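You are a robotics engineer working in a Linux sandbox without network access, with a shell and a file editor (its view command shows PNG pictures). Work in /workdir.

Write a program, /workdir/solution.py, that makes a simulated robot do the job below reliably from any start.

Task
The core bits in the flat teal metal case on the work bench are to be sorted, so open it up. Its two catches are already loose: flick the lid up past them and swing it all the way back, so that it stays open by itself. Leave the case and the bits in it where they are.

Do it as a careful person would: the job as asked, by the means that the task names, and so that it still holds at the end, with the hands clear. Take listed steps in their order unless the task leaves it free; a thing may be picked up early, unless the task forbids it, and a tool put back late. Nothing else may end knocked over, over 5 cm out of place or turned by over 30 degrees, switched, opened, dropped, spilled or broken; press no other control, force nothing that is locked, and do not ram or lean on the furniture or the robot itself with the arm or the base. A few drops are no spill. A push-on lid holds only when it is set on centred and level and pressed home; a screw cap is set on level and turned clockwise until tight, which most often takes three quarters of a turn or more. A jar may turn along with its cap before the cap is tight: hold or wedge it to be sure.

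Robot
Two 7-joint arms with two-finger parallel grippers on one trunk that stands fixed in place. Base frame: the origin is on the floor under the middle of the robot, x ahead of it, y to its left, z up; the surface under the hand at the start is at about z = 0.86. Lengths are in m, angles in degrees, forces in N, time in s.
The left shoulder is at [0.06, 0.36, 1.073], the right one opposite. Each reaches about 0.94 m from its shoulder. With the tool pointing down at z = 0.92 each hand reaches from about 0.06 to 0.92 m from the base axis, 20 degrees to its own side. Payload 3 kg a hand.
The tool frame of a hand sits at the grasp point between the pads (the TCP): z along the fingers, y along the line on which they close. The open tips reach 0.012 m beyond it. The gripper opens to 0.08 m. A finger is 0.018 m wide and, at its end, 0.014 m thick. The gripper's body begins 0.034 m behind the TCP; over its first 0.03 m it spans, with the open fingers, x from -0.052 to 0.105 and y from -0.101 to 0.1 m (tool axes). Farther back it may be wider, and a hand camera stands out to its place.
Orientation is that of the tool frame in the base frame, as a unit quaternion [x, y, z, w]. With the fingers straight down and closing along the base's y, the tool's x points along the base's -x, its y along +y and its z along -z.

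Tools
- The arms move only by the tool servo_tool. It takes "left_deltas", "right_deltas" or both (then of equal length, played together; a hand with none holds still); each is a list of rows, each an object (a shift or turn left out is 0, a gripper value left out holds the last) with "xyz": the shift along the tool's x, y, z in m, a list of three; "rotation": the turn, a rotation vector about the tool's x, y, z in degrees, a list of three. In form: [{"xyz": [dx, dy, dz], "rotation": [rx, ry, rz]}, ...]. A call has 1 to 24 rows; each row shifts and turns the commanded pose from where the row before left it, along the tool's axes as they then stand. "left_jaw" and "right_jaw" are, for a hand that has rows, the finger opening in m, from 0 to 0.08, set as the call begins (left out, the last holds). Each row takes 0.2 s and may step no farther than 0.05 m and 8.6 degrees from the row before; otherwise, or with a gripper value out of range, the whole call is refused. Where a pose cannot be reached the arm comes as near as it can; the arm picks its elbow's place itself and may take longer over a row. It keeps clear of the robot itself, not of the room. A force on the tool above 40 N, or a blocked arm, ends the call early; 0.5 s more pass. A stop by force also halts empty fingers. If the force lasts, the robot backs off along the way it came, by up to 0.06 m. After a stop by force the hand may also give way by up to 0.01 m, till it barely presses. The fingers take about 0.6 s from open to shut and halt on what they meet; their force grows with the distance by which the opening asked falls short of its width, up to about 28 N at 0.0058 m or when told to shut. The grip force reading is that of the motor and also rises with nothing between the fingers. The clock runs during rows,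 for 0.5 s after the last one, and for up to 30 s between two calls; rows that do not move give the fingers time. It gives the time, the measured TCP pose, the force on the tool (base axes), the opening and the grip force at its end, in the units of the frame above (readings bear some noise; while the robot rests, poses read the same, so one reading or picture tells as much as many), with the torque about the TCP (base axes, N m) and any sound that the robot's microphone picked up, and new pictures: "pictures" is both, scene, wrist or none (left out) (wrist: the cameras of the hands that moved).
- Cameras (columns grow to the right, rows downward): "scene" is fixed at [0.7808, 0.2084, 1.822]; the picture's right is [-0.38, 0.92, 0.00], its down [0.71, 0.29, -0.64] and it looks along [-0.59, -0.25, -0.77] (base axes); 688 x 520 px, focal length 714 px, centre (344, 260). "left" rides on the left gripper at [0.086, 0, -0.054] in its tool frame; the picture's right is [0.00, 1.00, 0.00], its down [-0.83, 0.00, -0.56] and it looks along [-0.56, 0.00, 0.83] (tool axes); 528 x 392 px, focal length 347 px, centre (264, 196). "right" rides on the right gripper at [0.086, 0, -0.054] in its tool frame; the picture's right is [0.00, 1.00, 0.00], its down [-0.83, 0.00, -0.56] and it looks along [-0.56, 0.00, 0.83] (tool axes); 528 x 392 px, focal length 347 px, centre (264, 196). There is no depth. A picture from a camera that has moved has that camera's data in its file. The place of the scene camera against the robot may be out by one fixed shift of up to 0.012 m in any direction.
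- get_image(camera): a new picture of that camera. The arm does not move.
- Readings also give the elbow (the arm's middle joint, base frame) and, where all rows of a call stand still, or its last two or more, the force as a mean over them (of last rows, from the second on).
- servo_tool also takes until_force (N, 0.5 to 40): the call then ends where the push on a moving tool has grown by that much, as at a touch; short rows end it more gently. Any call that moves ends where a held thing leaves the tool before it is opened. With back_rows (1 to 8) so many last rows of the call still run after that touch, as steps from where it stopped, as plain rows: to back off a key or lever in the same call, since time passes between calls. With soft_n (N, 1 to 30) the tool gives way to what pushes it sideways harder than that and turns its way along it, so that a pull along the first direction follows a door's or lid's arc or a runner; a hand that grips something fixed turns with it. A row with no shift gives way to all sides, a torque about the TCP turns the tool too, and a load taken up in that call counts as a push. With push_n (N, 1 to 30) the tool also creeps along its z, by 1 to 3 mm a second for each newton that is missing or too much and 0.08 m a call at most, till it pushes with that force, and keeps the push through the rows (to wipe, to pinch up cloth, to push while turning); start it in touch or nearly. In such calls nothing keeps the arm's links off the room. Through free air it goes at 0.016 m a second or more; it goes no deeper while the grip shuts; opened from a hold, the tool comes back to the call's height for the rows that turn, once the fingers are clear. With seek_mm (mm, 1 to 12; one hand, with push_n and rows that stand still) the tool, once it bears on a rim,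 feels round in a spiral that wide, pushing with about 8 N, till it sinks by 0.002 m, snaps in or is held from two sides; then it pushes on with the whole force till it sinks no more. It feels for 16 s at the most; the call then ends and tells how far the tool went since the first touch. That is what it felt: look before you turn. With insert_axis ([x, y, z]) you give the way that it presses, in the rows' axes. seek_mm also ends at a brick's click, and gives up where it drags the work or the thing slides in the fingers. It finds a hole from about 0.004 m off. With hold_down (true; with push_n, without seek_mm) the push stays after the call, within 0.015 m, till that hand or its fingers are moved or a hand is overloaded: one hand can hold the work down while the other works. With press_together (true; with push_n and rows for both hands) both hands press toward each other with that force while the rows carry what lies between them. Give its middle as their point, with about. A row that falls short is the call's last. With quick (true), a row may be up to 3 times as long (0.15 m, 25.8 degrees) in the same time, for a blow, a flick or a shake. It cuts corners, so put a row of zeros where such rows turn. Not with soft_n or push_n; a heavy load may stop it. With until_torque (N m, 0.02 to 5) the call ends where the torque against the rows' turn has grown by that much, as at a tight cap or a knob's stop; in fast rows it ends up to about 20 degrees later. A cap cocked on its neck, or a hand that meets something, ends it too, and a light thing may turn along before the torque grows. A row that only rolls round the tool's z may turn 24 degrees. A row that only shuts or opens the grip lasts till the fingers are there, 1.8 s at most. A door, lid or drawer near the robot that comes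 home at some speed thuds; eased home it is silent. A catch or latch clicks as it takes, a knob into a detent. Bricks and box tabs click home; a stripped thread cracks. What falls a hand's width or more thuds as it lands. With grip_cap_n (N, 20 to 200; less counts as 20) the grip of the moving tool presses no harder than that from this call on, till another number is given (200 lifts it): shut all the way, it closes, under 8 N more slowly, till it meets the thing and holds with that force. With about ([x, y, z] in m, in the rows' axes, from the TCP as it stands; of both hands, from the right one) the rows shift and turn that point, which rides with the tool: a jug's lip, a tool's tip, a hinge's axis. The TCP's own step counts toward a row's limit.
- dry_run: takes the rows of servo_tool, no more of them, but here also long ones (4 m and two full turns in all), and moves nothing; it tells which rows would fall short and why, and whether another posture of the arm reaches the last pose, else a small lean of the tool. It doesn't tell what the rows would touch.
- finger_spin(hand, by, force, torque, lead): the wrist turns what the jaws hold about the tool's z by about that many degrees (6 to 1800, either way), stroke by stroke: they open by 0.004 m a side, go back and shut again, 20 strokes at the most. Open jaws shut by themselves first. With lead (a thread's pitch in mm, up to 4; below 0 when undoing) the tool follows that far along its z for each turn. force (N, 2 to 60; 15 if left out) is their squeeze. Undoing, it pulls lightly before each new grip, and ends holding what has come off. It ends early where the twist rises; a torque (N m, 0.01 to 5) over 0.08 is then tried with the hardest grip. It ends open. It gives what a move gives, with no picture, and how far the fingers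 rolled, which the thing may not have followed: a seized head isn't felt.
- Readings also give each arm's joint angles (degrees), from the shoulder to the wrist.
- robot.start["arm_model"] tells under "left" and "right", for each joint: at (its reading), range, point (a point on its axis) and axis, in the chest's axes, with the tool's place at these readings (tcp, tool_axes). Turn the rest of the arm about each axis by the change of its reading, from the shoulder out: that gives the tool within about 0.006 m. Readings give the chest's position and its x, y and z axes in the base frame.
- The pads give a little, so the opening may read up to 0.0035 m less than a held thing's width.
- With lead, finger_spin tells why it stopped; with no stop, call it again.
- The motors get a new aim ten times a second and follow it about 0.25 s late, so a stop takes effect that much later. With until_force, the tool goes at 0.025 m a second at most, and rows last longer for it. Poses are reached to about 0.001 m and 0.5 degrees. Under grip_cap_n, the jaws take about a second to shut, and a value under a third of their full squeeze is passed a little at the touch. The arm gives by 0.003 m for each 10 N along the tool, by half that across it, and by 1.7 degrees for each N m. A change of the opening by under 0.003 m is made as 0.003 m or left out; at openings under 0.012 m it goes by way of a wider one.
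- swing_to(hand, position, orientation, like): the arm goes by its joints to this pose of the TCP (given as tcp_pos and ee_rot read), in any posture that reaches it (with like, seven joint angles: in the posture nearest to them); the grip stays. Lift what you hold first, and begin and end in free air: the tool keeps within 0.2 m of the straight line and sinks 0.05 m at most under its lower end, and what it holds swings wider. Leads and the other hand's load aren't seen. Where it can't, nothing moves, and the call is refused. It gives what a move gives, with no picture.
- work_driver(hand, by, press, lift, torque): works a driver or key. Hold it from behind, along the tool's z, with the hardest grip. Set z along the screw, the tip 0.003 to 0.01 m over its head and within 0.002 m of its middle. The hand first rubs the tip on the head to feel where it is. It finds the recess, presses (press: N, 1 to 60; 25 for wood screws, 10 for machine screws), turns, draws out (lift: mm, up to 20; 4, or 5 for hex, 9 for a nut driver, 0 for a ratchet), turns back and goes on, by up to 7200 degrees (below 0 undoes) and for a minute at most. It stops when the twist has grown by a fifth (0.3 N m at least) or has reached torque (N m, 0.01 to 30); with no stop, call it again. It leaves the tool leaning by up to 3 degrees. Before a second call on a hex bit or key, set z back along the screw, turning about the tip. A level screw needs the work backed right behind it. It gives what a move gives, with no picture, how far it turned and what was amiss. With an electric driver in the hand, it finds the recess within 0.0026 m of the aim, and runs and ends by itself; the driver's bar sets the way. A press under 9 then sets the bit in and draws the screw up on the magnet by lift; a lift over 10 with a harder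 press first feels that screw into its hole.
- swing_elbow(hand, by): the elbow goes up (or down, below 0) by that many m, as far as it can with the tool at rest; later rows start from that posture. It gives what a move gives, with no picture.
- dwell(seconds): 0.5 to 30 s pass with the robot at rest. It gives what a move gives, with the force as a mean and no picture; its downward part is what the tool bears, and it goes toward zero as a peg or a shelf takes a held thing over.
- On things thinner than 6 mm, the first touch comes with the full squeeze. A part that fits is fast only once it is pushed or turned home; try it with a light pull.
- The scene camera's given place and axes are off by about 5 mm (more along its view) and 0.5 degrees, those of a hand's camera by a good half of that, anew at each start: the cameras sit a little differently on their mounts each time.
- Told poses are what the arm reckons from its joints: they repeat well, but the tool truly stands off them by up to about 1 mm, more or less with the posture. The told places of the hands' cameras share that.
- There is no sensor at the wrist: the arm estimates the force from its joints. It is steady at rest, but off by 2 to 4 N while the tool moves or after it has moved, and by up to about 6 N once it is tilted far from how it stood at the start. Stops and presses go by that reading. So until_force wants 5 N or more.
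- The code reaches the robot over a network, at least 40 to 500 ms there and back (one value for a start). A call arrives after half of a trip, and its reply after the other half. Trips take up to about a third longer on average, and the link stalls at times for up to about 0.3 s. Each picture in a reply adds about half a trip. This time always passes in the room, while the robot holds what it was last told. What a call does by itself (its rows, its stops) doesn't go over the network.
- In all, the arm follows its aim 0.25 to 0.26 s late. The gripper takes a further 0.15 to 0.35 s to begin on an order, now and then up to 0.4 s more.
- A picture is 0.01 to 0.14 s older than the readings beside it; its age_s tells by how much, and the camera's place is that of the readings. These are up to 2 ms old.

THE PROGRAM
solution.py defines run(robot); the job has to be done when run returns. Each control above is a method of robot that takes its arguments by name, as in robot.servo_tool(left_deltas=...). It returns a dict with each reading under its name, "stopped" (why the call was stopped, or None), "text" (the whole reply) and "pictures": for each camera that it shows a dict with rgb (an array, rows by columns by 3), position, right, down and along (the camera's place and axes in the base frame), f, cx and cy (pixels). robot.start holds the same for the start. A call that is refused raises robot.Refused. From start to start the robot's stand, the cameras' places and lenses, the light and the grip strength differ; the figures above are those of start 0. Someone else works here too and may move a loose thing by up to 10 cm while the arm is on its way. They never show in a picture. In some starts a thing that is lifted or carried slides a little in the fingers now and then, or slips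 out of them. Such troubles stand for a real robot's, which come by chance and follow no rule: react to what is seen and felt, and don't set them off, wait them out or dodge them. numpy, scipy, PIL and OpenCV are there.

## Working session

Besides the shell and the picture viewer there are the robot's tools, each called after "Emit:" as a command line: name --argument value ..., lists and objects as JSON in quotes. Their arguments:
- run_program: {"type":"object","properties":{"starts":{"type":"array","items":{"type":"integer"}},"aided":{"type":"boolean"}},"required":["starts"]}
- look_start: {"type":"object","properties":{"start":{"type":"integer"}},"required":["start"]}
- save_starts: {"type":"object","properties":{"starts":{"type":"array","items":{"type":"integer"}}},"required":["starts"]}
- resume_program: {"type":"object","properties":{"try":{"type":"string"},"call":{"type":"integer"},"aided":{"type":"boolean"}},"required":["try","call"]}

Start 0 reads:
time: 0.0
left_tcp_pos: [0.5792, 0.3128, 1.294]
left_ee_rot: [0.001, 1.0, 0.0, 0.0]
left_force: [0.0, 0.0, 0.0]
left_ft_torque: [0.0, 0.0, 0.0]
left_finger_gap: 0.0799
left_grasp_force: 0.1
left_joint angles: [4.6, -5.0, 0.5, 91.4, 0.1, 93.5, 5.1]
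left_elbow: [0.1149, 0.3551, 1.395]
right_tcp_pos: [0.538, -0.1691, 1.2759]
right_ee_rot: [0.0, 1.0, 0.0, 0.0]
right_force: [0.0, 0.0, 0.0]
right_ft_torque: [0.0, 0.0, 0.0]
right_finger_gap: 0.0799
right_grasp_force: 0.0
right_joint angles: [16.3, -6.9, 5.1, 96.3, 0.6, 90.6, 21.3]
right_elbow: [0.099, -0.341, 1.397]
chest position: [-0.0001, 0.0001, 1.073]
chest axes: [[1.0, -0.0004, 0.0], [0.0004, 1.0, 0.0], [0.0, 0.0, 1.0]]
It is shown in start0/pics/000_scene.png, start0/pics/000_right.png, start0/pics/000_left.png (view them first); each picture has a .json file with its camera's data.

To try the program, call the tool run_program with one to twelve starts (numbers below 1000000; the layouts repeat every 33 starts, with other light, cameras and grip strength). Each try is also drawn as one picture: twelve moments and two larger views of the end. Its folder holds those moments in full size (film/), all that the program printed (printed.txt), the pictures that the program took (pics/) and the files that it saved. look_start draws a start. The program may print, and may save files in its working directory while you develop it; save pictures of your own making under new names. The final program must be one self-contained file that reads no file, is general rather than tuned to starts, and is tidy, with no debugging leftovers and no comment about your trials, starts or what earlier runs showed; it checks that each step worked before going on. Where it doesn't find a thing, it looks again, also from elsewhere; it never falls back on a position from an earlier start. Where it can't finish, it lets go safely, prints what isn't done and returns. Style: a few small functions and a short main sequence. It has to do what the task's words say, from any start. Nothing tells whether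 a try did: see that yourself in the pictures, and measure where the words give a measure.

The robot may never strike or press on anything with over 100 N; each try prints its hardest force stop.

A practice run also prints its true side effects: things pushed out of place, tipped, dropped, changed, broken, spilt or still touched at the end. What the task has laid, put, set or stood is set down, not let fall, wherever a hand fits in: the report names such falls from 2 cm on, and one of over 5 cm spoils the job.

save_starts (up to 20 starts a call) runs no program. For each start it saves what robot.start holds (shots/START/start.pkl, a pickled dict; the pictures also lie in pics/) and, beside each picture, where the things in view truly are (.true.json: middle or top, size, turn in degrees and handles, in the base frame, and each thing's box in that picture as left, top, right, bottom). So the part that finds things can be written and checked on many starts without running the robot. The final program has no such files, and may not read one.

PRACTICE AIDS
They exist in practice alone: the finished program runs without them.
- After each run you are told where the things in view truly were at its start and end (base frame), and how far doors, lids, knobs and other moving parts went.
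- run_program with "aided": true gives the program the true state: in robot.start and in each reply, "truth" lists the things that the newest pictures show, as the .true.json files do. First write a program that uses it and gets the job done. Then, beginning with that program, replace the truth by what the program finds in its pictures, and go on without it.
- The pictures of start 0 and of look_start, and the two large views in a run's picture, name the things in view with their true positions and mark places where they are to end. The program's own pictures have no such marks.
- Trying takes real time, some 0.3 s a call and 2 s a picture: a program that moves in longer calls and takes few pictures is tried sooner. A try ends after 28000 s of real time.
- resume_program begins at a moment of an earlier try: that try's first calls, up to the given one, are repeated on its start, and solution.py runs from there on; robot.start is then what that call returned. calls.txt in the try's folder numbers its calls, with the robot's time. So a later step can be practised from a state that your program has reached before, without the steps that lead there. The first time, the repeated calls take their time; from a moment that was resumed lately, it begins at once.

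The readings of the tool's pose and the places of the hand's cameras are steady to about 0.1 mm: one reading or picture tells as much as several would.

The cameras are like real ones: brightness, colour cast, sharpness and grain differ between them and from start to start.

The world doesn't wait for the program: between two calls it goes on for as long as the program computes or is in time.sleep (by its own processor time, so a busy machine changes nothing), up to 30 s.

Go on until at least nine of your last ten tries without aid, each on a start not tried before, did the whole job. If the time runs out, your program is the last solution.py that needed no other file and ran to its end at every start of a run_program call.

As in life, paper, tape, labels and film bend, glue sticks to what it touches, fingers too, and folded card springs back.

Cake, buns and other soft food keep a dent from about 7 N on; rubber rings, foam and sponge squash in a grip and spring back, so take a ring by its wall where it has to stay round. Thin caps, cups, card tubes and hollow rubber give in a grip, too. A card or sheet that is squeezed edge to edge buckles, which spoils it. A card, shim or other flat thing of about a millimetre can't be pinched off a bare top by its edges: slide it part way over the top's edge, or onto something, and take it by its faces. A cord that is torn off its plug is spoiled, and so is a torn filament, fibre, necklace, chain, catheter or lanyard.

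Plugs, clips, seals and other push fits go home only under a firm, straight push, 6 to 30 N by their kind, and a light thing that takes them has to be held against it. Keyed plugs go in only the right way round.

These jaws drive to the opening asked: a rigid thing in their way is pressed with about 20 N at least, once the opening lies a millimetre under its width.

```bash
cd /workdir; ls -laR . | head -50; cat start0/pics/*.json
```

```text
.:
total 16
drwxr-xr-x  4 agent agent 4096 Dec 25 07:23 .
drwxr-xr-x 22 root  root  4096 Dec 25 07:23 ..
drwxr-xr-x  2 agent agent 4096 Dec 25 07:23 pics
drwxr-xr-x  3 agent agent 4096 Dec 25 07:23 start0

./pics:
total 8
drwxr-xr-x 2 agent agent 4096 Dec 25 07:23 .
drwxr-xr-x 4 agent agent 4096 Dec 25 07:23 ..

./start0:
total 12
drwxr-xr-x 3 agent agent 4096 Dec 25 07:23 .
drwxr-xr-x 4 agent agent 4096 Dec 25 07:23 ..
drwxr-xr-x 2 agent agent 4096 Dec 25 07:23 pics

./start0/pics:
total 1012
drwxr-xr-x 2 agent agent   4096 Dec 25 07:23 .
drwxr-xr-x 3 agent agent   4096 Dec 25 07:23 ..
-rw-r--r-- 1 agent agent    196 Jan  1  1970 000_left.json
-rw-r--r-- 1 agent agent 268086 Jan  1  1970 000_left.png
-rw-r--r-- 1 agent agent    197 Jan  1  1970 000_right.json
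-rw-r--r-- 1 agent agent 246769 Jan  1  1970 000_right.png
-rw-r--r-- 1 agent agent    193 Jan  1  1970 000_scene.json
-rw-r--r-- 1 agent agent 492133 Jan  1  1970 000_scene.png
{"position": [0.4925, 0.3126, 1.3486], "right": [0.0009, 1.0, -0.0007], "down": [0.8265, -0.0004, 0.5629], "along": [0.5629, -0.0011, -0.8265], "f": 346.8, "cx": 264.0, "cy": 196.0, "age_s": 0.03}{"position": [0.4525, -0.1689, 1.3291], "right": [0.0003, 1.0, -0.0007], "down": [0.8267, 0.0002, 0.5627], "along": [0.5627, -0.0007, -0.8267], "f": 346.8, "cx": 264.0, "cy": 196.0, "age_s": 0.035}{"position": [0.7808, 0.2084, 1.822], "right": [-0.3849, 0.923, 0.0], "down": [0.7061, 0.2944, -0.644], "along": [-0.5944, -0.2479, -0.765], "f": 714.3, "cx": 344.0, "cy": 260.0, "age_s": 0.08}
```

View /workdir/start0/pics/000_scene.png

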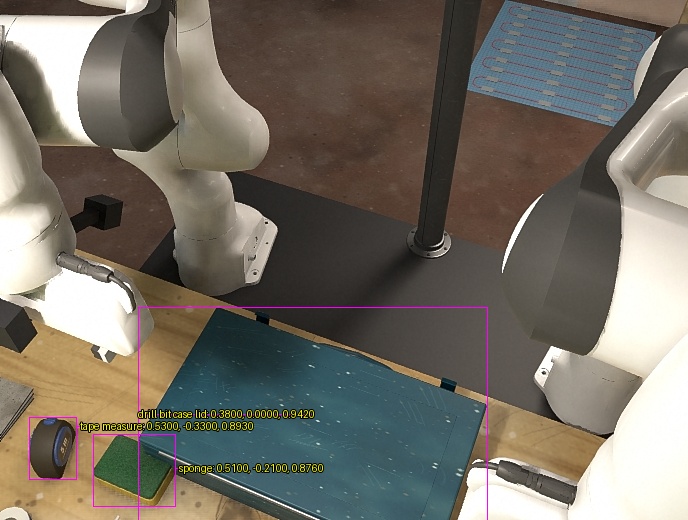

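View /workdir/start0/pics/000_right.png

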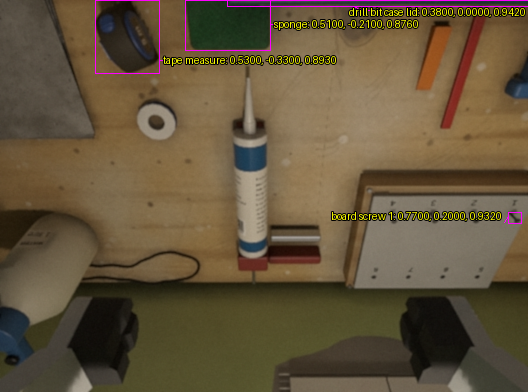

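View /workdir/start0/pics/000_left.png

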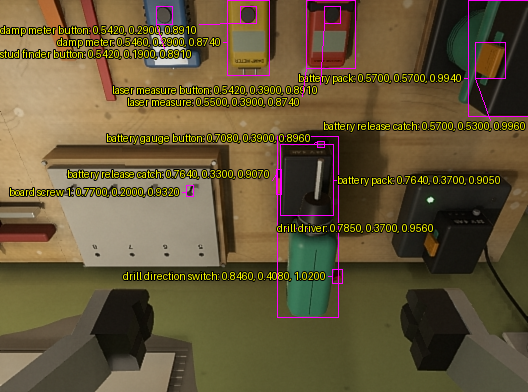

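Emit:
save_starts --starts '[0,1,2,3,4,5,6,7,8,9,10,11,12,13,14,15,16,17,18,19]'

```text
shots/0: start.pkl, pics/000_scene.true.json, pics/000_right.true.json, pics/000_left.true.json
shots/1: start.pkl, pics/000_scene.true.json, pics/000_right.true.json, pics/000_left.true.json
shots/2: start.pkl, pics/000_scene.true.json, pics/000_right.true.json, pics/000_left.true.json
shots/3: start.pkl, pics/000_scene.true.json, pics/000_right.true.json, pics/000_left.true.json
shots/4: start.pkl, pics/000_scene.true.json, pics/000_right.true.json, pics/000_left.true.json
shots/5: start.pkl, pics/000_scene.true.json, pics/000_right.true.json, pics/000_left.true.json
shots/6: start.pkl, pics/000_scene.true.json, pics/000_right.true.json, pics/000_left.true.json
shots/7: start.pkl, pics/000_scene.true.json, pics/000_right.true.json, pics/000_left.true.json
shots/8: start.pkl, pics/000_scene.true.json, pics/000_right.true.json, pics/000_left.true.json
shots/9: start.pkl, pics/000_scene.true.json, pics/000_right.true.json, pics/000_left.true.json
shots/10: start.pkl, pics/000_scene.true.json, pics/000_right.true.json, pics/000_left.true.json
shots/11: start.pkl, pics/000_scene.true.json, pics/000_right.true.json, pics/000_left.true.json
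shots/12: start.pkl, pics/000_scene.true.json, pics/000_right.true.json, pics/000_left.true.json
shots/13: start.pkl, pics/000_scene.true.json, pics/000_right.true.json, pics/000_left.true.json
shots/14: start.pkl, pics/000_scene.true.json, pics/000_right.true.json, pics/000_left.true.json
shots/15: start.pkl, pics/000_scene.true.json, pics/000_right.true.json, pics/000_left.true.json
shots/16: start.pkl, pics/000_scene.true.json, pics/000_right.true.json, pics/000_left.true.json
shots/17: start.pkl, pics/000_scene.true.json, pics/000_right.true.json, pics/000_left.true.json
shots/18: start.pkl, pics/000_scene.true.json, pics/000_right.true.json, pics/000_left.true.json
shots/19: start.pkl, pics/000_scene.true.json, pics/000_right.true.json, pics/000_left.true.json
```

Emit:
look_start --start 1

```text
time: 0.0
left_tcp_pos: [0.4388, 0.2074, 1.3562]
left_ee_rot: [0.0, 1.0, 0.0, 0.0]
left_force: [0.0, 0.0, 0.0]
left_ft_torque: [0.0, 0.0, 0.0]
left_finger_gap: 0.08
left_grasp_force: 0.1
left_joint angles: [9.1, -21.3, 9.3, 98.1, 3.4, 102.9, 18.5]
left_elbow: [0.0199, 0.3533, 1.3969]
right_tcp_pos: [0.511, -0.2719, 1.3247]
right_ee_rot: [0.0, 1.0, 0.0, 0.0]
right_force: [0.0, 0.0, 0.0]
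right_ft_torque: [0.0, 0.0, 0.0]
right_finger_gap: 0.08
right_grasp_force: 0.1
right_joint angles: [5.2, -14.4, 4.8, 96.8, 1.2, 97.6, 10.0]
right_elbow: [0.0609, -0.353, 1.3999]
chest position: [0.0001, 0.0001, 1.0732]
chest axes: [[1.0, 0.0, 0.0], [0.0, 1.0, 0.0], [0.0, 0.0, 1.0]]
pictures: runs/002_start1/pics/000_scene.png, runs/002_start1/pics/000_right.png, runs/002_start1/pics/000_left.png
```

```bash
cd /workdir; cat shots/0/pics/000_scene.true.json; echo; python3 -c "
import pickle
d=pickle.load(open('shots/0/start.pkl','rb'))
for k,v in d.items():
    if k=='pictures':
        for c in v: print(c,{a:(b.shape if hasattr(b,'shape') else b) for a,b in v[c].items()})
    else: print(k,v)
"; ls shots/0/pics; nproc; python3 -c "import cv2,scipy,numpy;print(cv2.__version__,scipy.__version__,numpy.__version__)"; pip list 2>/dev/null
```

```text
{"time_s": 0.0, "things": [{"name": "drill bit case lid", "centre": [0.38, 0.0, 0.942], "handles": [[0.269, 0.0, 0.954]], "moves": "turns", "axis": [0.0, 1.0, 0.0], "pivot": [0.49, 0.0, 0.924], "now": 6.2, "shut_open": [0.0, 105.0], "box": [138, 307, 487, 520]}, {"name": "battery release catch", "centre": [0.57, 0.53, 0.996], "handles": [[0.57, 0.527, 1.004]], "moves": "turns", "axis": [-1.0, 0.0, 0.0], "pivot": [0.57, 0.53, 0.983], "now": -0.0, "shut_open": [0.0, 12.0]}, {"name": "drill direction switch", "centre": [0.846, 0.408, 1.02], "handles": [[0.846, 0.409, 1.02]], "moves": "turns", "axis": [0.0, 0.0, -1.0], "pivot": [0.85, 0.399, 1.02], "now": 0.0, "shut_open": [0.0, 50.0]}, {"name": "battery pack", "centre": [0.57, 0.57, 0.994], "size": [0.072, 0.105, 0.045], "yaw": -90.0, "tilt": 0, "foot_top_z": [0.971, 1.016]}, {"name": "sponge", "centre": [0.51, -0.21, 0.876], "corners": [[0.48, -0.255, 0.889], [0.54, -0.255, 0.889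], [0.539, -0.165, 0.864], [0.48, -0.165, 0.865]], "top_z": 0.893, "box": [93, 434, 175, 506]}, {"name": "damp meter button", "centre": [0.542, 0.29, 0.891], "handles": [[0.542, 0.29, 0.894]], "moves": "slides", "axis": [0.0, 0.0, -1.0], "now": -0.0, "shut_open": [0.0, 0.003]}, {"name": "drill driver", "centre": [0.785, 0.37, 0.956], "size": [0.075, 0.24, 0.192], "yaw": -90.0, "tilt": 0, "foot_top_z": [0.86, 1.052]}, {"name": "laser measure button", "centre": [0.542, 0.39, 0.891], "handles": [[0.542, 0.39, 0.894]], "moves": "slides", "axis": [0.0, 0.0, -1.0], "now": -0.0, "shut_open": [0.0, 0.003]}, {"name": "tape measure", "centre": [0.53, -0.33, 0.893], "size": [0.072, 0.032, 0.067], "yaw": -160.0, "tilt": 1, "foot_top_z": [0.86, 0.927], "box": [29, 417, 76, 479]}, {"name": "damp meter", "centre": [0.546, 0.29, 0.874], "size": [0.05, 0.141, 0.028], "yaw": -90.0, "tilt": 0, "foot_top_z": [0.86, 0.888]}, {"name": "stud finder button", "centre": [0.542, 0.19, 0.891], "handles": [[0.542, 0.19, 0.894]], "moves": "slides", "axis": [0.0, 0.0, -1.0], "now": -0.0, "shut_open": [0.0, 0.003]}, {"name": "board screw 1", "centre": [0.77, 0.2, 0.932], "moves": "slides", "axis": [0.0, 0.0, -1.0], "now": 0.0, "shut_open": [0.0, 0.02]}, {"name": "battery gauge button", "centre": [0.708, 0.39, 0.896], "handles": [[0.706, 0.39, 0.896]], "moves": "slides", "axis": [1.0, 0.0, 0.0], "now": -0.0, "shut_open": [0.0, 0.003]}, {"name": "laser measure", "centre": [0.55, 0.39, 0.874], "size": [0.05, 0.11, 0.028], "yaw": -90.0, "tilt": 0, "foot_top_z": [0.86, 0.888]}, {"name": "battery release catch", "centre": [0.764, 0.33, 0.907], "handles": [[0.764, 0.327, 0.915]], "moves": "turns", "axis": [-1.0, 0.0, 0.0], "pivot": [0.764, 0.33, 0.894], "now": -0.0, "shut_open": [0.0, 12.0]}, {"name": "battery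 pack", "centre": [0.764, 0.37, 0.905], "size": [0.072, 0.105, 0.045], "yaw": -90.0, "tilt": 0, "foot_top_z": [0.882, 0.927]}]}
stopped None
text time: 0.0
left_tcp_pos: [0.5792, 0.3128, 1.294]
left_ee_rot: [0.001, 1.0, 0.0, 0.0]
left_force: [0.0, 0.0, 0.0]
left_ft_torque: [0.0, 0.0, 0.0]
left_finger_gap: 0.0799
left_grasp_force: 0.1
left_joint angles: [4.6, -5.0, 0.5, 91.4, 0.1, 93.5, 5.1]
left_elbow: [0.1149, 0.3551, 1.395]
right_tcp_pos: [0.538, -0.1691, 1.2759]
right_ee_rot: [0.0, 1.0, 0.0, 0.0]
right_force: [0.0, 0.0, 0.0]
right_ft_torque: [0.0, 0.0, 0.0]
right_finger_gap: 0.0799
right_grasp_force: 0.0
right_joint angles: [16.3, -6.9, 5.1, 96.3, 0.6, 90.6, 21.3]
right_elbow: [0.099, -0.341, 1.397]
chest position: [-0.0001, 0.0001, 1.073]
chest axes: [[1.0, -0.0004, 0.0], [0.0004, 1.0, 0.0], [0.0, 0.0, 1.0]]
time 0.0
left_tcp_pos [0.5792, 0.3128, 1.294]
left_ee_rot [0.001, 1.0, 0.0, 0.0]
left_force [0.0, 0.0, 0.0]
left_ft_torque [0.0, 0.0, 0.0]
left_finger_gap 0.0799
left_grasp_force 0.1
left_joint angles [4.6, -5.0, 0.5, 91.4, 0.1, 93.5, 5.1]
left_elbow [0.1149, 0.3551, 1.395]
right_tcp_pos [0.538, -0.1691, 1.2759]
right_ee_rot [0.0, 1.0, 0.0, 0.0]
right_force [0.0, 0.0, 0.0]
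right_ft_torque [0.0, 0.0, 0.0]
right_finger_gap 0.0799
right_grasp_force 0.0
right_joint angles [16.3, -6.9, 5.1, 96.3, 0.6, 90.6, 21.3]
right_elbow [0.099, -0.341, 1.397]
chest position [-0.0001, 0.0001, 1.073]
chest axes [[1.0, -0.0004, 0.0], [0.0004, 1.0, 0.0], [0.0, 0.0, 1.0]]
scene {'position': (3,), 'right': (3,), 'down': (3,), 'along': (3,), 'f': 714.3, 'cx': 344.0, 'cy': 260.0, 'age_s': 0.08, 'rgb': (520, 688, 3)}
right {'position': (3,), 'right': (3,), 'down': (3,), 'along': (3,), 'f': 346.8, 'cx': 264.0, 'cy': 196.0, 'age_s': 0.035, 'rgb': (392, 528, 3)}
left {'position': (3,), 'right': (3,), 'down': (3,), 'along': (3,), 'f': 346.8, 'cx': 264.0, 'cy': 196.0, 'age_s': 0.03, 'rgb': (392, 528, 3)}
arm_model {'left': {'at': [4.59, -4.95, 0.54, 91.44, 0.05, 93.51, 5.1], 'range': [[-164.0, 164.0], [-99.0, 99.0], [-164.0, 164.0], [6.0, 174.0], [-164.0, 164.0], [-33.0, 179.0], [-209.0, 119.0]], 'point': [[0.06, 0.36, 0.0], [0.06, 0.36, 0.0], [0.0328, 0.3622, 0.3148], [0.1147, 0.3548, 0.3219], [0.4914, 0.3209, 0.4278], [0.4914, 0.3209, 0.4278], [0.579, 0.313, 0.3209]], 'axis': [[0.0, 0.0, -1.0], [0.08, 0.9968, 0.0], [0.0861, -0.0069, -0.9963], [0.0894, 0.996, 0.0008], [-0.9941, 0.0893, -0.0613], [0.0895, 0.996, -0.0001], [-0.0002, 0.0001, 1.0]], 'slides': [False, False, False, False, False, False, False], 'tcp': [0.579, 0.313, 0.2209], 'tool_axes': [[-1.0, 0.0005, -0.0002], [0.0005, 1.0, -0.0001], [0.0002, -0.0001, -1.0]]}, 'right': {'at': [16.25, -6.95, 5.07, 96.35, 0.61, 90.6, 21.3], 'range': [[-164.0, 164.0], [-99.0, 99.0], [-164.0, 164.0], [6.0, 174.0], [-164.0, 164.0], [-33.0, 179.0], [-209.0, 119.0]], 'point': [[0.06, -0.36, 0.0], [0.06, -0.36, 0.0], [0.0233, -0.3707, 0.3137], [0.0996, -0.3409, 0.3236], [0.4563, -0.201, 0.41], [0.4563, -0.201, 0.41], [0.5382, -0.169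, 0.3029]], 'axis': [[0.0, 0.0, 1.0], [-0.2798, 0.96, 0.0], [-0.1162, -0.0339, 0.9927], [-0.3629, 0.9318, -0.0107], [0.9317, 0.363, 0.0101], [-0.363, 0.9318, 0.0], [-0.0003, -0.0001, -1.0]], 'slides': [False, False, False, False, False, False, False], 'tcp': [0.5382, -0.169, 0.2029], 'tool_axes': [[-1.0, 0.0002, 0.0003], [0.0002, 1.0, -0.0001], [-0.0003, -0.0001, -1.0]]}}
000_left.json
000_left.png
000_left.true.json
000_right.json
000_right.png
000_right.true.json
000_scene.json
000_scene.png
000_scene.true.json
2
4.12.0 1.16.1 2.3.5
```

Emit:
save_starts --starts '[20,21,22,23,24,25,26,27,28,29,30,31,32]'

```text
shots/20: start.pkl, pics/000_scene.true.json, pics/000_right.true.json, pics/000_left.true.json
shots/21: start.pkl, pics/000_scene.true.json, pics/000_right.true.json, pics/000_left.true.json
shots/22: start.pkl, pics/000_scene.true.json, pics/000_right.true.json, pics/000_left.true.json
shots/23: start.pkl, pics/000_scene.true.json, pics/000_right.true.json, pics/000_left.true.json
shots/24: start.pkl, pics/000_scene.true.json, pics/000_right.true.json, pics/000_left.true.json
shots/25: start.pkl, pics/000_scene.true.json, pics/000_right.true.json, pics/000_left.true.json
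shots/26: start.pkl, pics/000_scene.true.json, pics/000_right.true.json, pics/000_left.true.json
shots/27: start.pkl, pics/000_scene.true.json, pics/000_right.true.json, pics/000_left.true.json
shots/28: start.pkl, pics/000_scene.true.json, pics/000_right.true.json, pics/000_left.true.json
shots/29: start.pkl, pics/000_scene.true.json, pics/000_right.true.json, pics/000_left.true.json
shots/30: start.pkl, pics/000_scene.true.json, pics/000_right.true.json, pics/000_left.true.json
shots/31: start.pkl, pics/000_scene.true.json, pics/000_right.true.json, pics/000_left.true.json
shots/32: start.pkl, pics/000_scene.true.json, pics/000_right.true.json, pics/000_left.true.json
```

View /workdir/runs/002_start1/pics/000_scene.png

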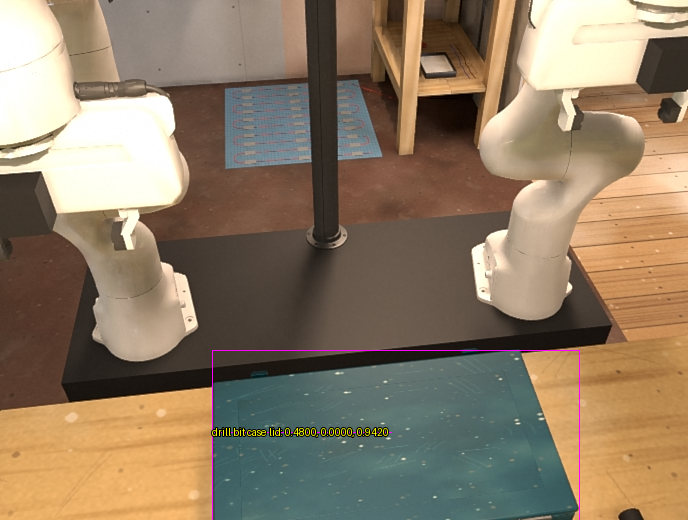

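```bash
cd /workdir; cat > survey.py <<'E'
import json,pickle,numpy as np
from PIL import Image,ImageDraw
for s in range(33):
    d=pickle.load(open(f'shots/{s}/start.pkl','rb'))
    t=json.load(open(f'shots/{s}/pics/000_scene.true.json'))
    l=[x for x in t['things'] if 'case' in x['name']]
    pics=d.get('pictures',d)
    print(s,[(x['name'],x['centre'],x.get('handles'),x.get('axis'),x.get('pivot'),x.get('now'),x.get('shut_open')) for x in l], d['left_tcp_pos'],d['right_tcp_pos'],pics['scene']['position'])
for k in range(3):
    M=Image.new('RGB',(4*516,3*390))
    for i in range(12):
        s=k*12+i
        if s>32: break
        im=Image.open(f'shots/{s}/pics/000_scene.png').resize((516,390)); ImageDraw.Draw(im).text((5,5),str(s),fill='red')
        M.paste(im,((i%4)*516,(i//4)*390))
    M.save(f'pics/m{k}.png')
E
python3 survey.py
```

```text
0 [('drill bit case lid', [0.38, 0.0, 0.942], [[0.269, 0.0, 0.954]], [0.0, 1.0, 0.0], [0.49, 0.0, 0.924], 6.2, [0.0, 105.0])] [0.5792, 0.3128, 1.294] [0.538, -0.1691, 1.2759] [0.7808 0.2084 1.822 ]
1 [('drill bit case lid', [0.48, 0.0, 0.942], [[0.369, 0.0, 0.954]], [0.0, 1.0, 0.0], [0.59, 0.0, 0.924], 6.2, [0.0, 105.0])] [0.4388, 0.2074, 1.3562] [0.511, -0.2719, 1.3247] [ 0.925  -0.1119  1.6538]
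2 [('drill bit case lid', [0.43, 0.0, 0.942], [[0.319, 0.0, 0.954]], [0.0, 1.0, 0.0], [0.54, 0.0, 0.924], 6.2, [0.0, 105.0])] [0.5497, 0.2508, 1.3093] [0.4751, -0.2286, 1.3714] [0.0285 0.3812 1.8203]
3 [('drill bit case lid', [0.38, 0.0, 0.942], [[0.269, 0.0, 0.954]], [0.0, 1.0, 0.0], [0.49, 0.0, 0.924], 6.2, [0.0, 105.0])] [0.584, 0.2089, 1.2946] [0.4544, -0.1712, 1.3086] [ 0.3026 -0.6562  1.5917]
4 [('drill bit case lid', [0.48, 0.0, 0.942], [[0.369, 0.0, 0.954]], [0.0, 1.0, 0.0], [0.59, 0.0, 0.924], 6.2, [0.0, 105.0])] [0.5585, 0.2987, 1.307] [0.6128, -0.2883, 1.3049] [ 0.0457 -0.4366  1.8075]
5 [('drill bit case lid', [0.43, 0.0, 0.942], [[0.319, 0.0, 0.954]], [0.0, 1.0, 0.0], [0.54, 0.0, 0.924], 6.2, [0.0, 105.0])] [0.5115, 0.1939, 1.3312] [0.5623, -0.1894, 1.3173] [ 0.453  -0.6737  1.533 ]
6 [('drill bit case lid', [0.38, 0.0, 0.942], [[0.269, 0.0, 0.954]], [0.0, 1.0, 0.0], [0.49, 0.0, 0.924], 6.2, [0.0, 105.0])] [0.582, 0.2398, 1.3117] [0.5122, -0.2663, 1.315] [ 0.8365 -0.3941  1.6881]
7 [('drill bit case lid', [0.48, 0.0, 0.942], [[0.369, 0.0, 0.954]], [0.0, 1.0, 0.0], [0.59, 0.0, 0.924], 6.2, [0.0, 105.0])] [0.5969, 0.2709, 1.2905] [0.617, -0.2574, 1.2758] [ 0.9441 -0.1281  1.7249]
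8 [('drill bit case lid', [0.43, 0.0, 0.942], [[0.319, 0.0, 0.954]], [0.0, 1.0, 0.0], [0.54, 0.0, 0.924], 6.2, [0.0, 105.0]), ('drill bit case right catch', [0.301, -0.148, 0.907], [[0.293, -0.148, 0.922]], [0.0, -1.0, 0.0], [0.315, -0.148, 0.879], 25.0, [0.0, 80.0])] [0.5578, 0.2221, 1.3173] [0.4645, -0.2301, 1.2797] [0.908  0.0065 1.7012]
9 [('drill bit case lid', [0.38, 0.0, 0.942], [[0.269, 0.0, 0.954]], [0.0, 1.0, 0.0], [0.49, 0.0, 0.924], 6.2, [0.0, 105.0])] [0.4634, 0.1441, 1.3093] [0.5386, -0.2621, 1.3315] [ 0.2639 -0.7028  1.6466]
10 [('drill bit case lid', [0.48, 0.0, 0.942], [[0.369, 0.0, 0.954]], [0.0, 1.0, 0.0], [0.59, 0.0, 0.924], 6.2, [0.0, 105.0]), ('drill bit case left catch', [0.351, 0.148, 0.907], [[0.343, 0.148, 0.922]], [0.0, -1.0, 0.0], [0.365, 0.148, 0.879], 25.0, [0.0, 80.0])] [0.4527, 0.1744, 1.3316] [0.4306, -0.2236, 1.3627] [0.7806 0.1304 1.7295]
11 [('drill bit case lid', [0.43, 0.0, 0.942], [[0.319, 0.0, 0.954]], [0.0, 1.0, 0.0], [0.54, 0.0, 0.924], 6.2, [0.0, 105.0]), ('drill bit case left catch', [0.301, 0.148, 0.907], [[0.293, 0.148, 0.922]], [0.0, -1.0, 0.0], [0.315, 0.148, 0.879], 25.0, [0.0, 80.0])] [0.4564, 0.1646, 1.3093] [0.4438, -0.1967, 1.365] [ 0.6815 -0.8929  1.6941]
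12 [('drill bit case lid', [0.38, 0.0, 0.942], [[0.269, 0.0, 0.954]], [0.0, 1.0, 0.0], [0.49, 0.0, 0.924], 6.2, [0.0, 105.0])] [0.462, 0.1472, 1.3214] [0.4453, -0.1923, 1.3579] [ 0.8425 -0.2118  1.5943]
13 [('drill bit case lid', [0.48, 0.0, 0.942], [[0.369, 0.0, 0.954]], [0.0, 1.0, 0.0], [0.59, 0.0, 0.924], 6.2, [0.0, 105.0]), ('drill bit case left catch', [0.351, 0.147, 0.907], [[0.343, 0.147, 0.922]], [0.0, -1.0, 0.0], [0.365, 0.147, 0.879], 25.0, [0.0, 80.0])] [0.5259, 0.1999, 1.2782] [0.5714, -0.1869, 1.3223] [ 0.96   -0.0946  1.6202]
14 [('drill bit case lid', [0.43, 0.0, 0.942], [[0.319, 0.0, 0.954]], [0.0, 1.0, 0.0], [0.54, 0.0, 0.924], 6.2, [0.0, 105.0]), ('drill bit case right catch', [0.301, -0.148, 0.907], [[0.293, -0.148, 0.922]], [0.0, -1.0, 0.0], [0.315, -0.148, 0.879], 25.0, [0.0, 80.0])] [0.4912, 0.2321, 1.3148] [0.4585, -0.1584, 1.3048] [0.832  0.0621 1.6851]
15 [('drill bit case lid', [0.38, 0.0, 0.942], [[0.269, 0.0, 0.954]], [0.0, 1.0, 0.0], [0.49, 0.0, 0.924], 6.2, [0.0, 105.0])] [0.4586, 0.1583, 1.3752] [0.527, -0.2476, 1.2728] [0.3952 0.5682 1.6323]
16 [('drill bit case lid', [0.48, 0.0, 0.942], [[0.369, 0.0, 0.954]], [0.0, 1.0, 0.0], [0.59, 0.0, 0.924], 6.2, [0.0, 105.0]), ('drill bit case right catch', [0.351, -0.148, 0.907], [[0.343, -0.148, 0.922]], [0.0, -1.0, 0.0], [0.365, -0.148, 0.879], 25.0, [0.0, 80.0])] [0.5744, 0.291, 1.2803] [0.4527, -0.1745, 1.3369] [0.7636 0.3317 1.7648]
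17 [('drill bit case lid', [0.43, 0.0, 0.942], [[0.319, 0.0, 0.954]], [0.0, 1.0, 0.0], [0.54, 0.0, 0.924], 6.2, [0.0, 105.0])] [0.4602, 0.1535, 1.3727] [0.5288, -0.2431, 1.31] [ 0.2377 -0.7123  1.5454]
18 [('drill bit case lid', [0.38, 0.0, 0.942], [[0.269, 0.0, 0.954]], [0.0, 1.0, 0.0], [0.49, 0.0, 0.924], 6.2, [0.0, 105.0])] [0.5137, 0.1954, 1.3494] [0.4427, -0.1997, 1.3721] [ 0.2628 -0.6397  1.6495]
19 [('drill bit case lid', [0.48, 0.0, 0.942], [[0.369, 0.0, 0.954]], [0.0, 1.0, 0.0], [0.59, 0.0, 0.924], 6.2, [0.0, 105.0])] [0.517, 0.2409, 1.3201] [0.5415, -0.2634, 1.3274] [ 0.9207 -0.2446  1.6545]
20 [('drill bit case lid', [0.43, 0.0, 0.942], [[0.319, 0.0, 0.954]], [0.0, 1.0, 0.0], [0.54, 0.0, 0.924], 6.2, [0.0, 105.0])] [0.5545, 0.2033, 1.2914] [0.5956, -0.2875, 1.3087] [ 0.9181 -0.3764  1.6355]
21 [('drill bit case lid', [0.38, 0.0, 0.942], [[0.269, 0.0, 0.954]], [0.0, 1.0, 0.0], [0.49, 0.0, 0.924], 6.2, [0.0, 105.0])] [0.4472, 0.1874, 1.3787] [0.5146, -0.1802, 1.2865] [0.4837 0.556  1.6542]
22 [('drill bit case lid', [0.48, 0.0, 0.942], [[0.369, 0.0, 0.954]], [0.0, 1.0, 0.0], [0.59, 0.0, 0.924], 6.2, [0.0, 105.0])] [0.4626, 0.2247, 1.3488] [0.5645, -0.2266, 1.3028] [ 0.9334 -0.0035  1.6732]
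23 [('drill bit case lid', [0.43, 0.0, 0.942], [[0.319, 0.0, 0.954]], [0.0, 1.0, 0.0], [0.54, 0.0, 0.924], 6.2, [0.0, 105.0]), ('drill bit case right catch', [0.301, -0.148, 0.907], [[0.293, -0.148, 0.922]], [0.0, -1.0, 0.0], [0.315, -0.148, 0.879], 25.0, [0.0, 80.0]), ('drill bit case left catch', [0.301, 0.148, 0.907], [[0.293, 0.148, 0.922]], [0.0, -1.0, 0.0], [0.315, 0.148, 0.879], 25.0, [0.0, 80.0])] [0.5155, 0.1861, 1.2945] [0.4585, -0.1594, 1.3025] [0.7727 0.0389 1.7343]
24 [('drill bit case lid', [0.48, 0.0, 0.942], [[0.369, 0.0, 0.954]], [0.0, 1.0, 0.0], [0.59, 0.0, 0.924], 6.2, [0.0, 105.0]), ('drill bit case left catch', [0.351, 0.147, 0.907], [[0.343, 0.147, 0.922]], [0.0, -1.0, 0.0], [0.365, 0.147, 0.879], 25.0, [0.0, 80.0])] [0.4823, 0.2196, 1.2791] [0.4614, -0.2474, 1.3663] [0.8313 0.0248 1.7466]
25 [('drill bit case lid', [0.43, 0.0, 0.942], [[0.319, 0.0, 0.954]], [0.0, 1.0, 0.0], [0.54, 0.0, 0.924], 6.2, [0.0, 105.0])] [0.4478, 0.188, 1.3517] [0.5487, -0.2308, 1.3522] [0.9167 0.1581 1.6592]
26 [('drill bit case lid', [0.48, 0.0, 0.942], [[0.369, 0.0, 0.954]], [0.0, 1.0, 0.0], [0.59, 0.0, 0.924], 6.2, [0.0, 105.0])] [0.6031, 0.2718, 1.2976] [0.4401, -0.2037, 1.3524] [-0.1409  0.51    2.0816]
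27 [('drill bit case lid', [0.43, 0.0, 0.942], [[0.319, 0.0, 0.954]], [0.0, 1.0, 0.0], [0.54, 0.0, 0.924], 6.2, [0.0, 105.0])] [0.5946, 0.2415, 1.2719] [0.5188, -0.182, 1.3444] [ 0.1978 -0.6008  1.6196]
28 [('drill bit case lid', [0.48, 0.0, 0.942], [[0.369, 0.0, 0.954]], [0.0, 1.0, 0.0], [0.59, 0.0, 0.924], 6.2, [0.0, 105.0])] [0.4748, 0.2162, 1.3737] [0.4413, -0.2019, 1.3481] [0.9527 0.1546 1.5788]
29 [('drill bit case lid', [0.43, 0.0, 0.942], [[0.319, 0.0, 0.954]], [0.0, 1.0, 0.0], [0.54, 0.0, 0.924], 6.2, [0.0, 105.0])] [0.5478, 0.2088, 1.2928] [0.5148, -0.2016, 1.3718] [ 0.918  -0.0826  1.6629]
30 [('drill bit case lid', [0.43, 0.0, 0.942], [[0.319, 0.0, 0.954]], [0.0, 1.0, 0.0], [0.54, 0.0, 0.924], 6.2, [0.0, 105.0])] [0.5641, 0.275, 1.3451] [0.4888, -0.2169, 1.3638] [ 0.3312 -0.6494  1.6376]
31 [('drill bit case lid', [0.43, 0.0, 0.942], [[0.319, 0.0, 0.954]], [0.0, 1.0, 0.0], [0.54, 0.0, 0.924], 6.2, [0.0, 105.0]), ('drill bit case right catch', [0.301, -0.148, 0.907], [[0.293, -0.148, 0.922]], [0.0, -1.0, 0.0], [0.315, -0.148, 0.879], 25.0, [0.0, 80.0])] [0.5524, 0.277, 1.3009] [0.4666, -0.2544, 1.2954] [ 0.8541 -0.3861  1.6303]
32 [('drill bit case lid', [0.43, 0.0, 0.942], [[0.319, 0.0, 0.954]], [0.0, 1.0, 0.0], [0.54, 0.0, 0.924], 6.2, [0.0, 105.0])] [0.4278, 0.2286, 1.361] [0.538, -0.2253, 1.3532] [ 0.0318 -0.3934  1.8196]
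```

View /workdir/pics/m0.png

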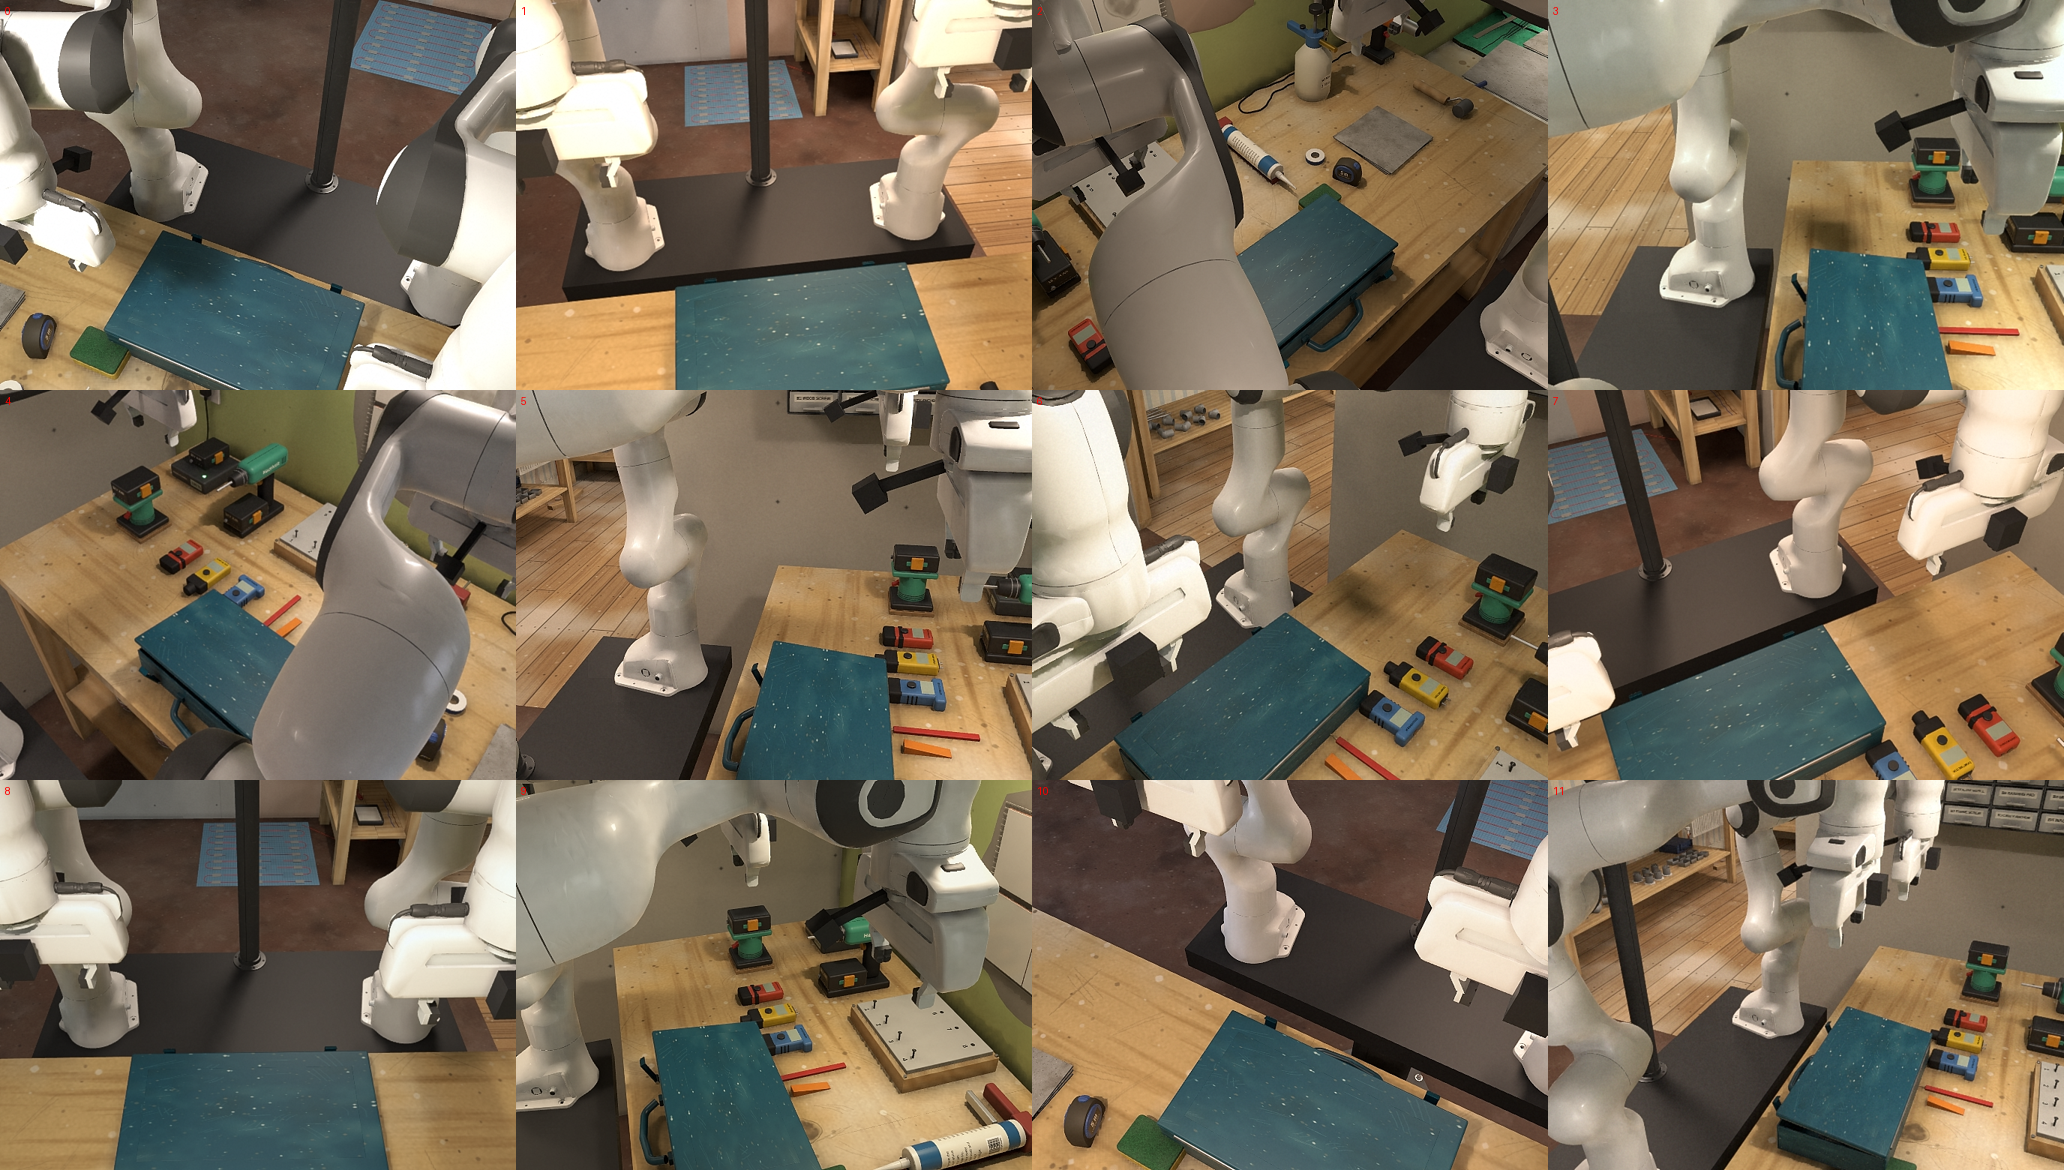

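```bash
cd /workdir; python3 -c "
from PIL import Image
M=Image.new('RGB',(1600,1200))
for i,(s,b) in enumerate([(11,(280,280,560,520)),(2,(240,240,560,520)),(4,(150,240,450,520)),(32,(100,150,600,520))]):
    im=Image.open(f'shots/{s}/pics/000_scene.png').crop(b).resize((800,600),Image.LANCZOS); M.paste(im,((i%2)*800,(i//2)*600))
M.save('pics/z.png')"
cat shots/23/pics/000_scene.true.json | python3 -m json.tool | head -150 | tr -d ' \n'
```

```text
{"time_s":0.0,"things":[{"name":"drillbitcaselid","centre":[0.43,0.0,0.942],"handles":[[0.319,0.0,0.954]],"moves":"turns","axis":[0.0,1.0,0.0],"pivot":[0.54,0.0,0.924],"now":6.2,"shut_open":[0.0,105.0],"box":[133,359,508,520]},{"name":"studfinderbutton","centre":[0.592,0.19,0.891],"handles":[[0.592,0.19,0.894]],"moves":"slides","axis":[0.0,0.0,-1.0],"now":-0.0,"shut_open":[0.0,0.003]},{"name":"dampmeterbutton","centre":[0.592,0.29,0.891],"handles":[[0.592,0.29,0.894]],"moves":"slides","axis":[0.0,0.0,-1.0],"now":-0.0,"shut_open":[0.0,0.003]},{"name":"drillbitcaserightcatch","centre":[0.301,-0.148,0.907],"handles":[[0.293,-0.148,0.922]],"moves":"turns","axis":[0.0,-1.0,0.0],"pivot":[0.315,-0.148,0.879],"now":25.0,"shut_open":[0.0,80.0],"box":[211,349,229,362]},{"name":"studfinder","centre":[0.6,0.19,0.874],"size":[0.074,0.11,0.028],"yaw":-90.0,"tilt":0,"foot_top_z":[0.86,0.888]},{"name":"dampmeter",
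```

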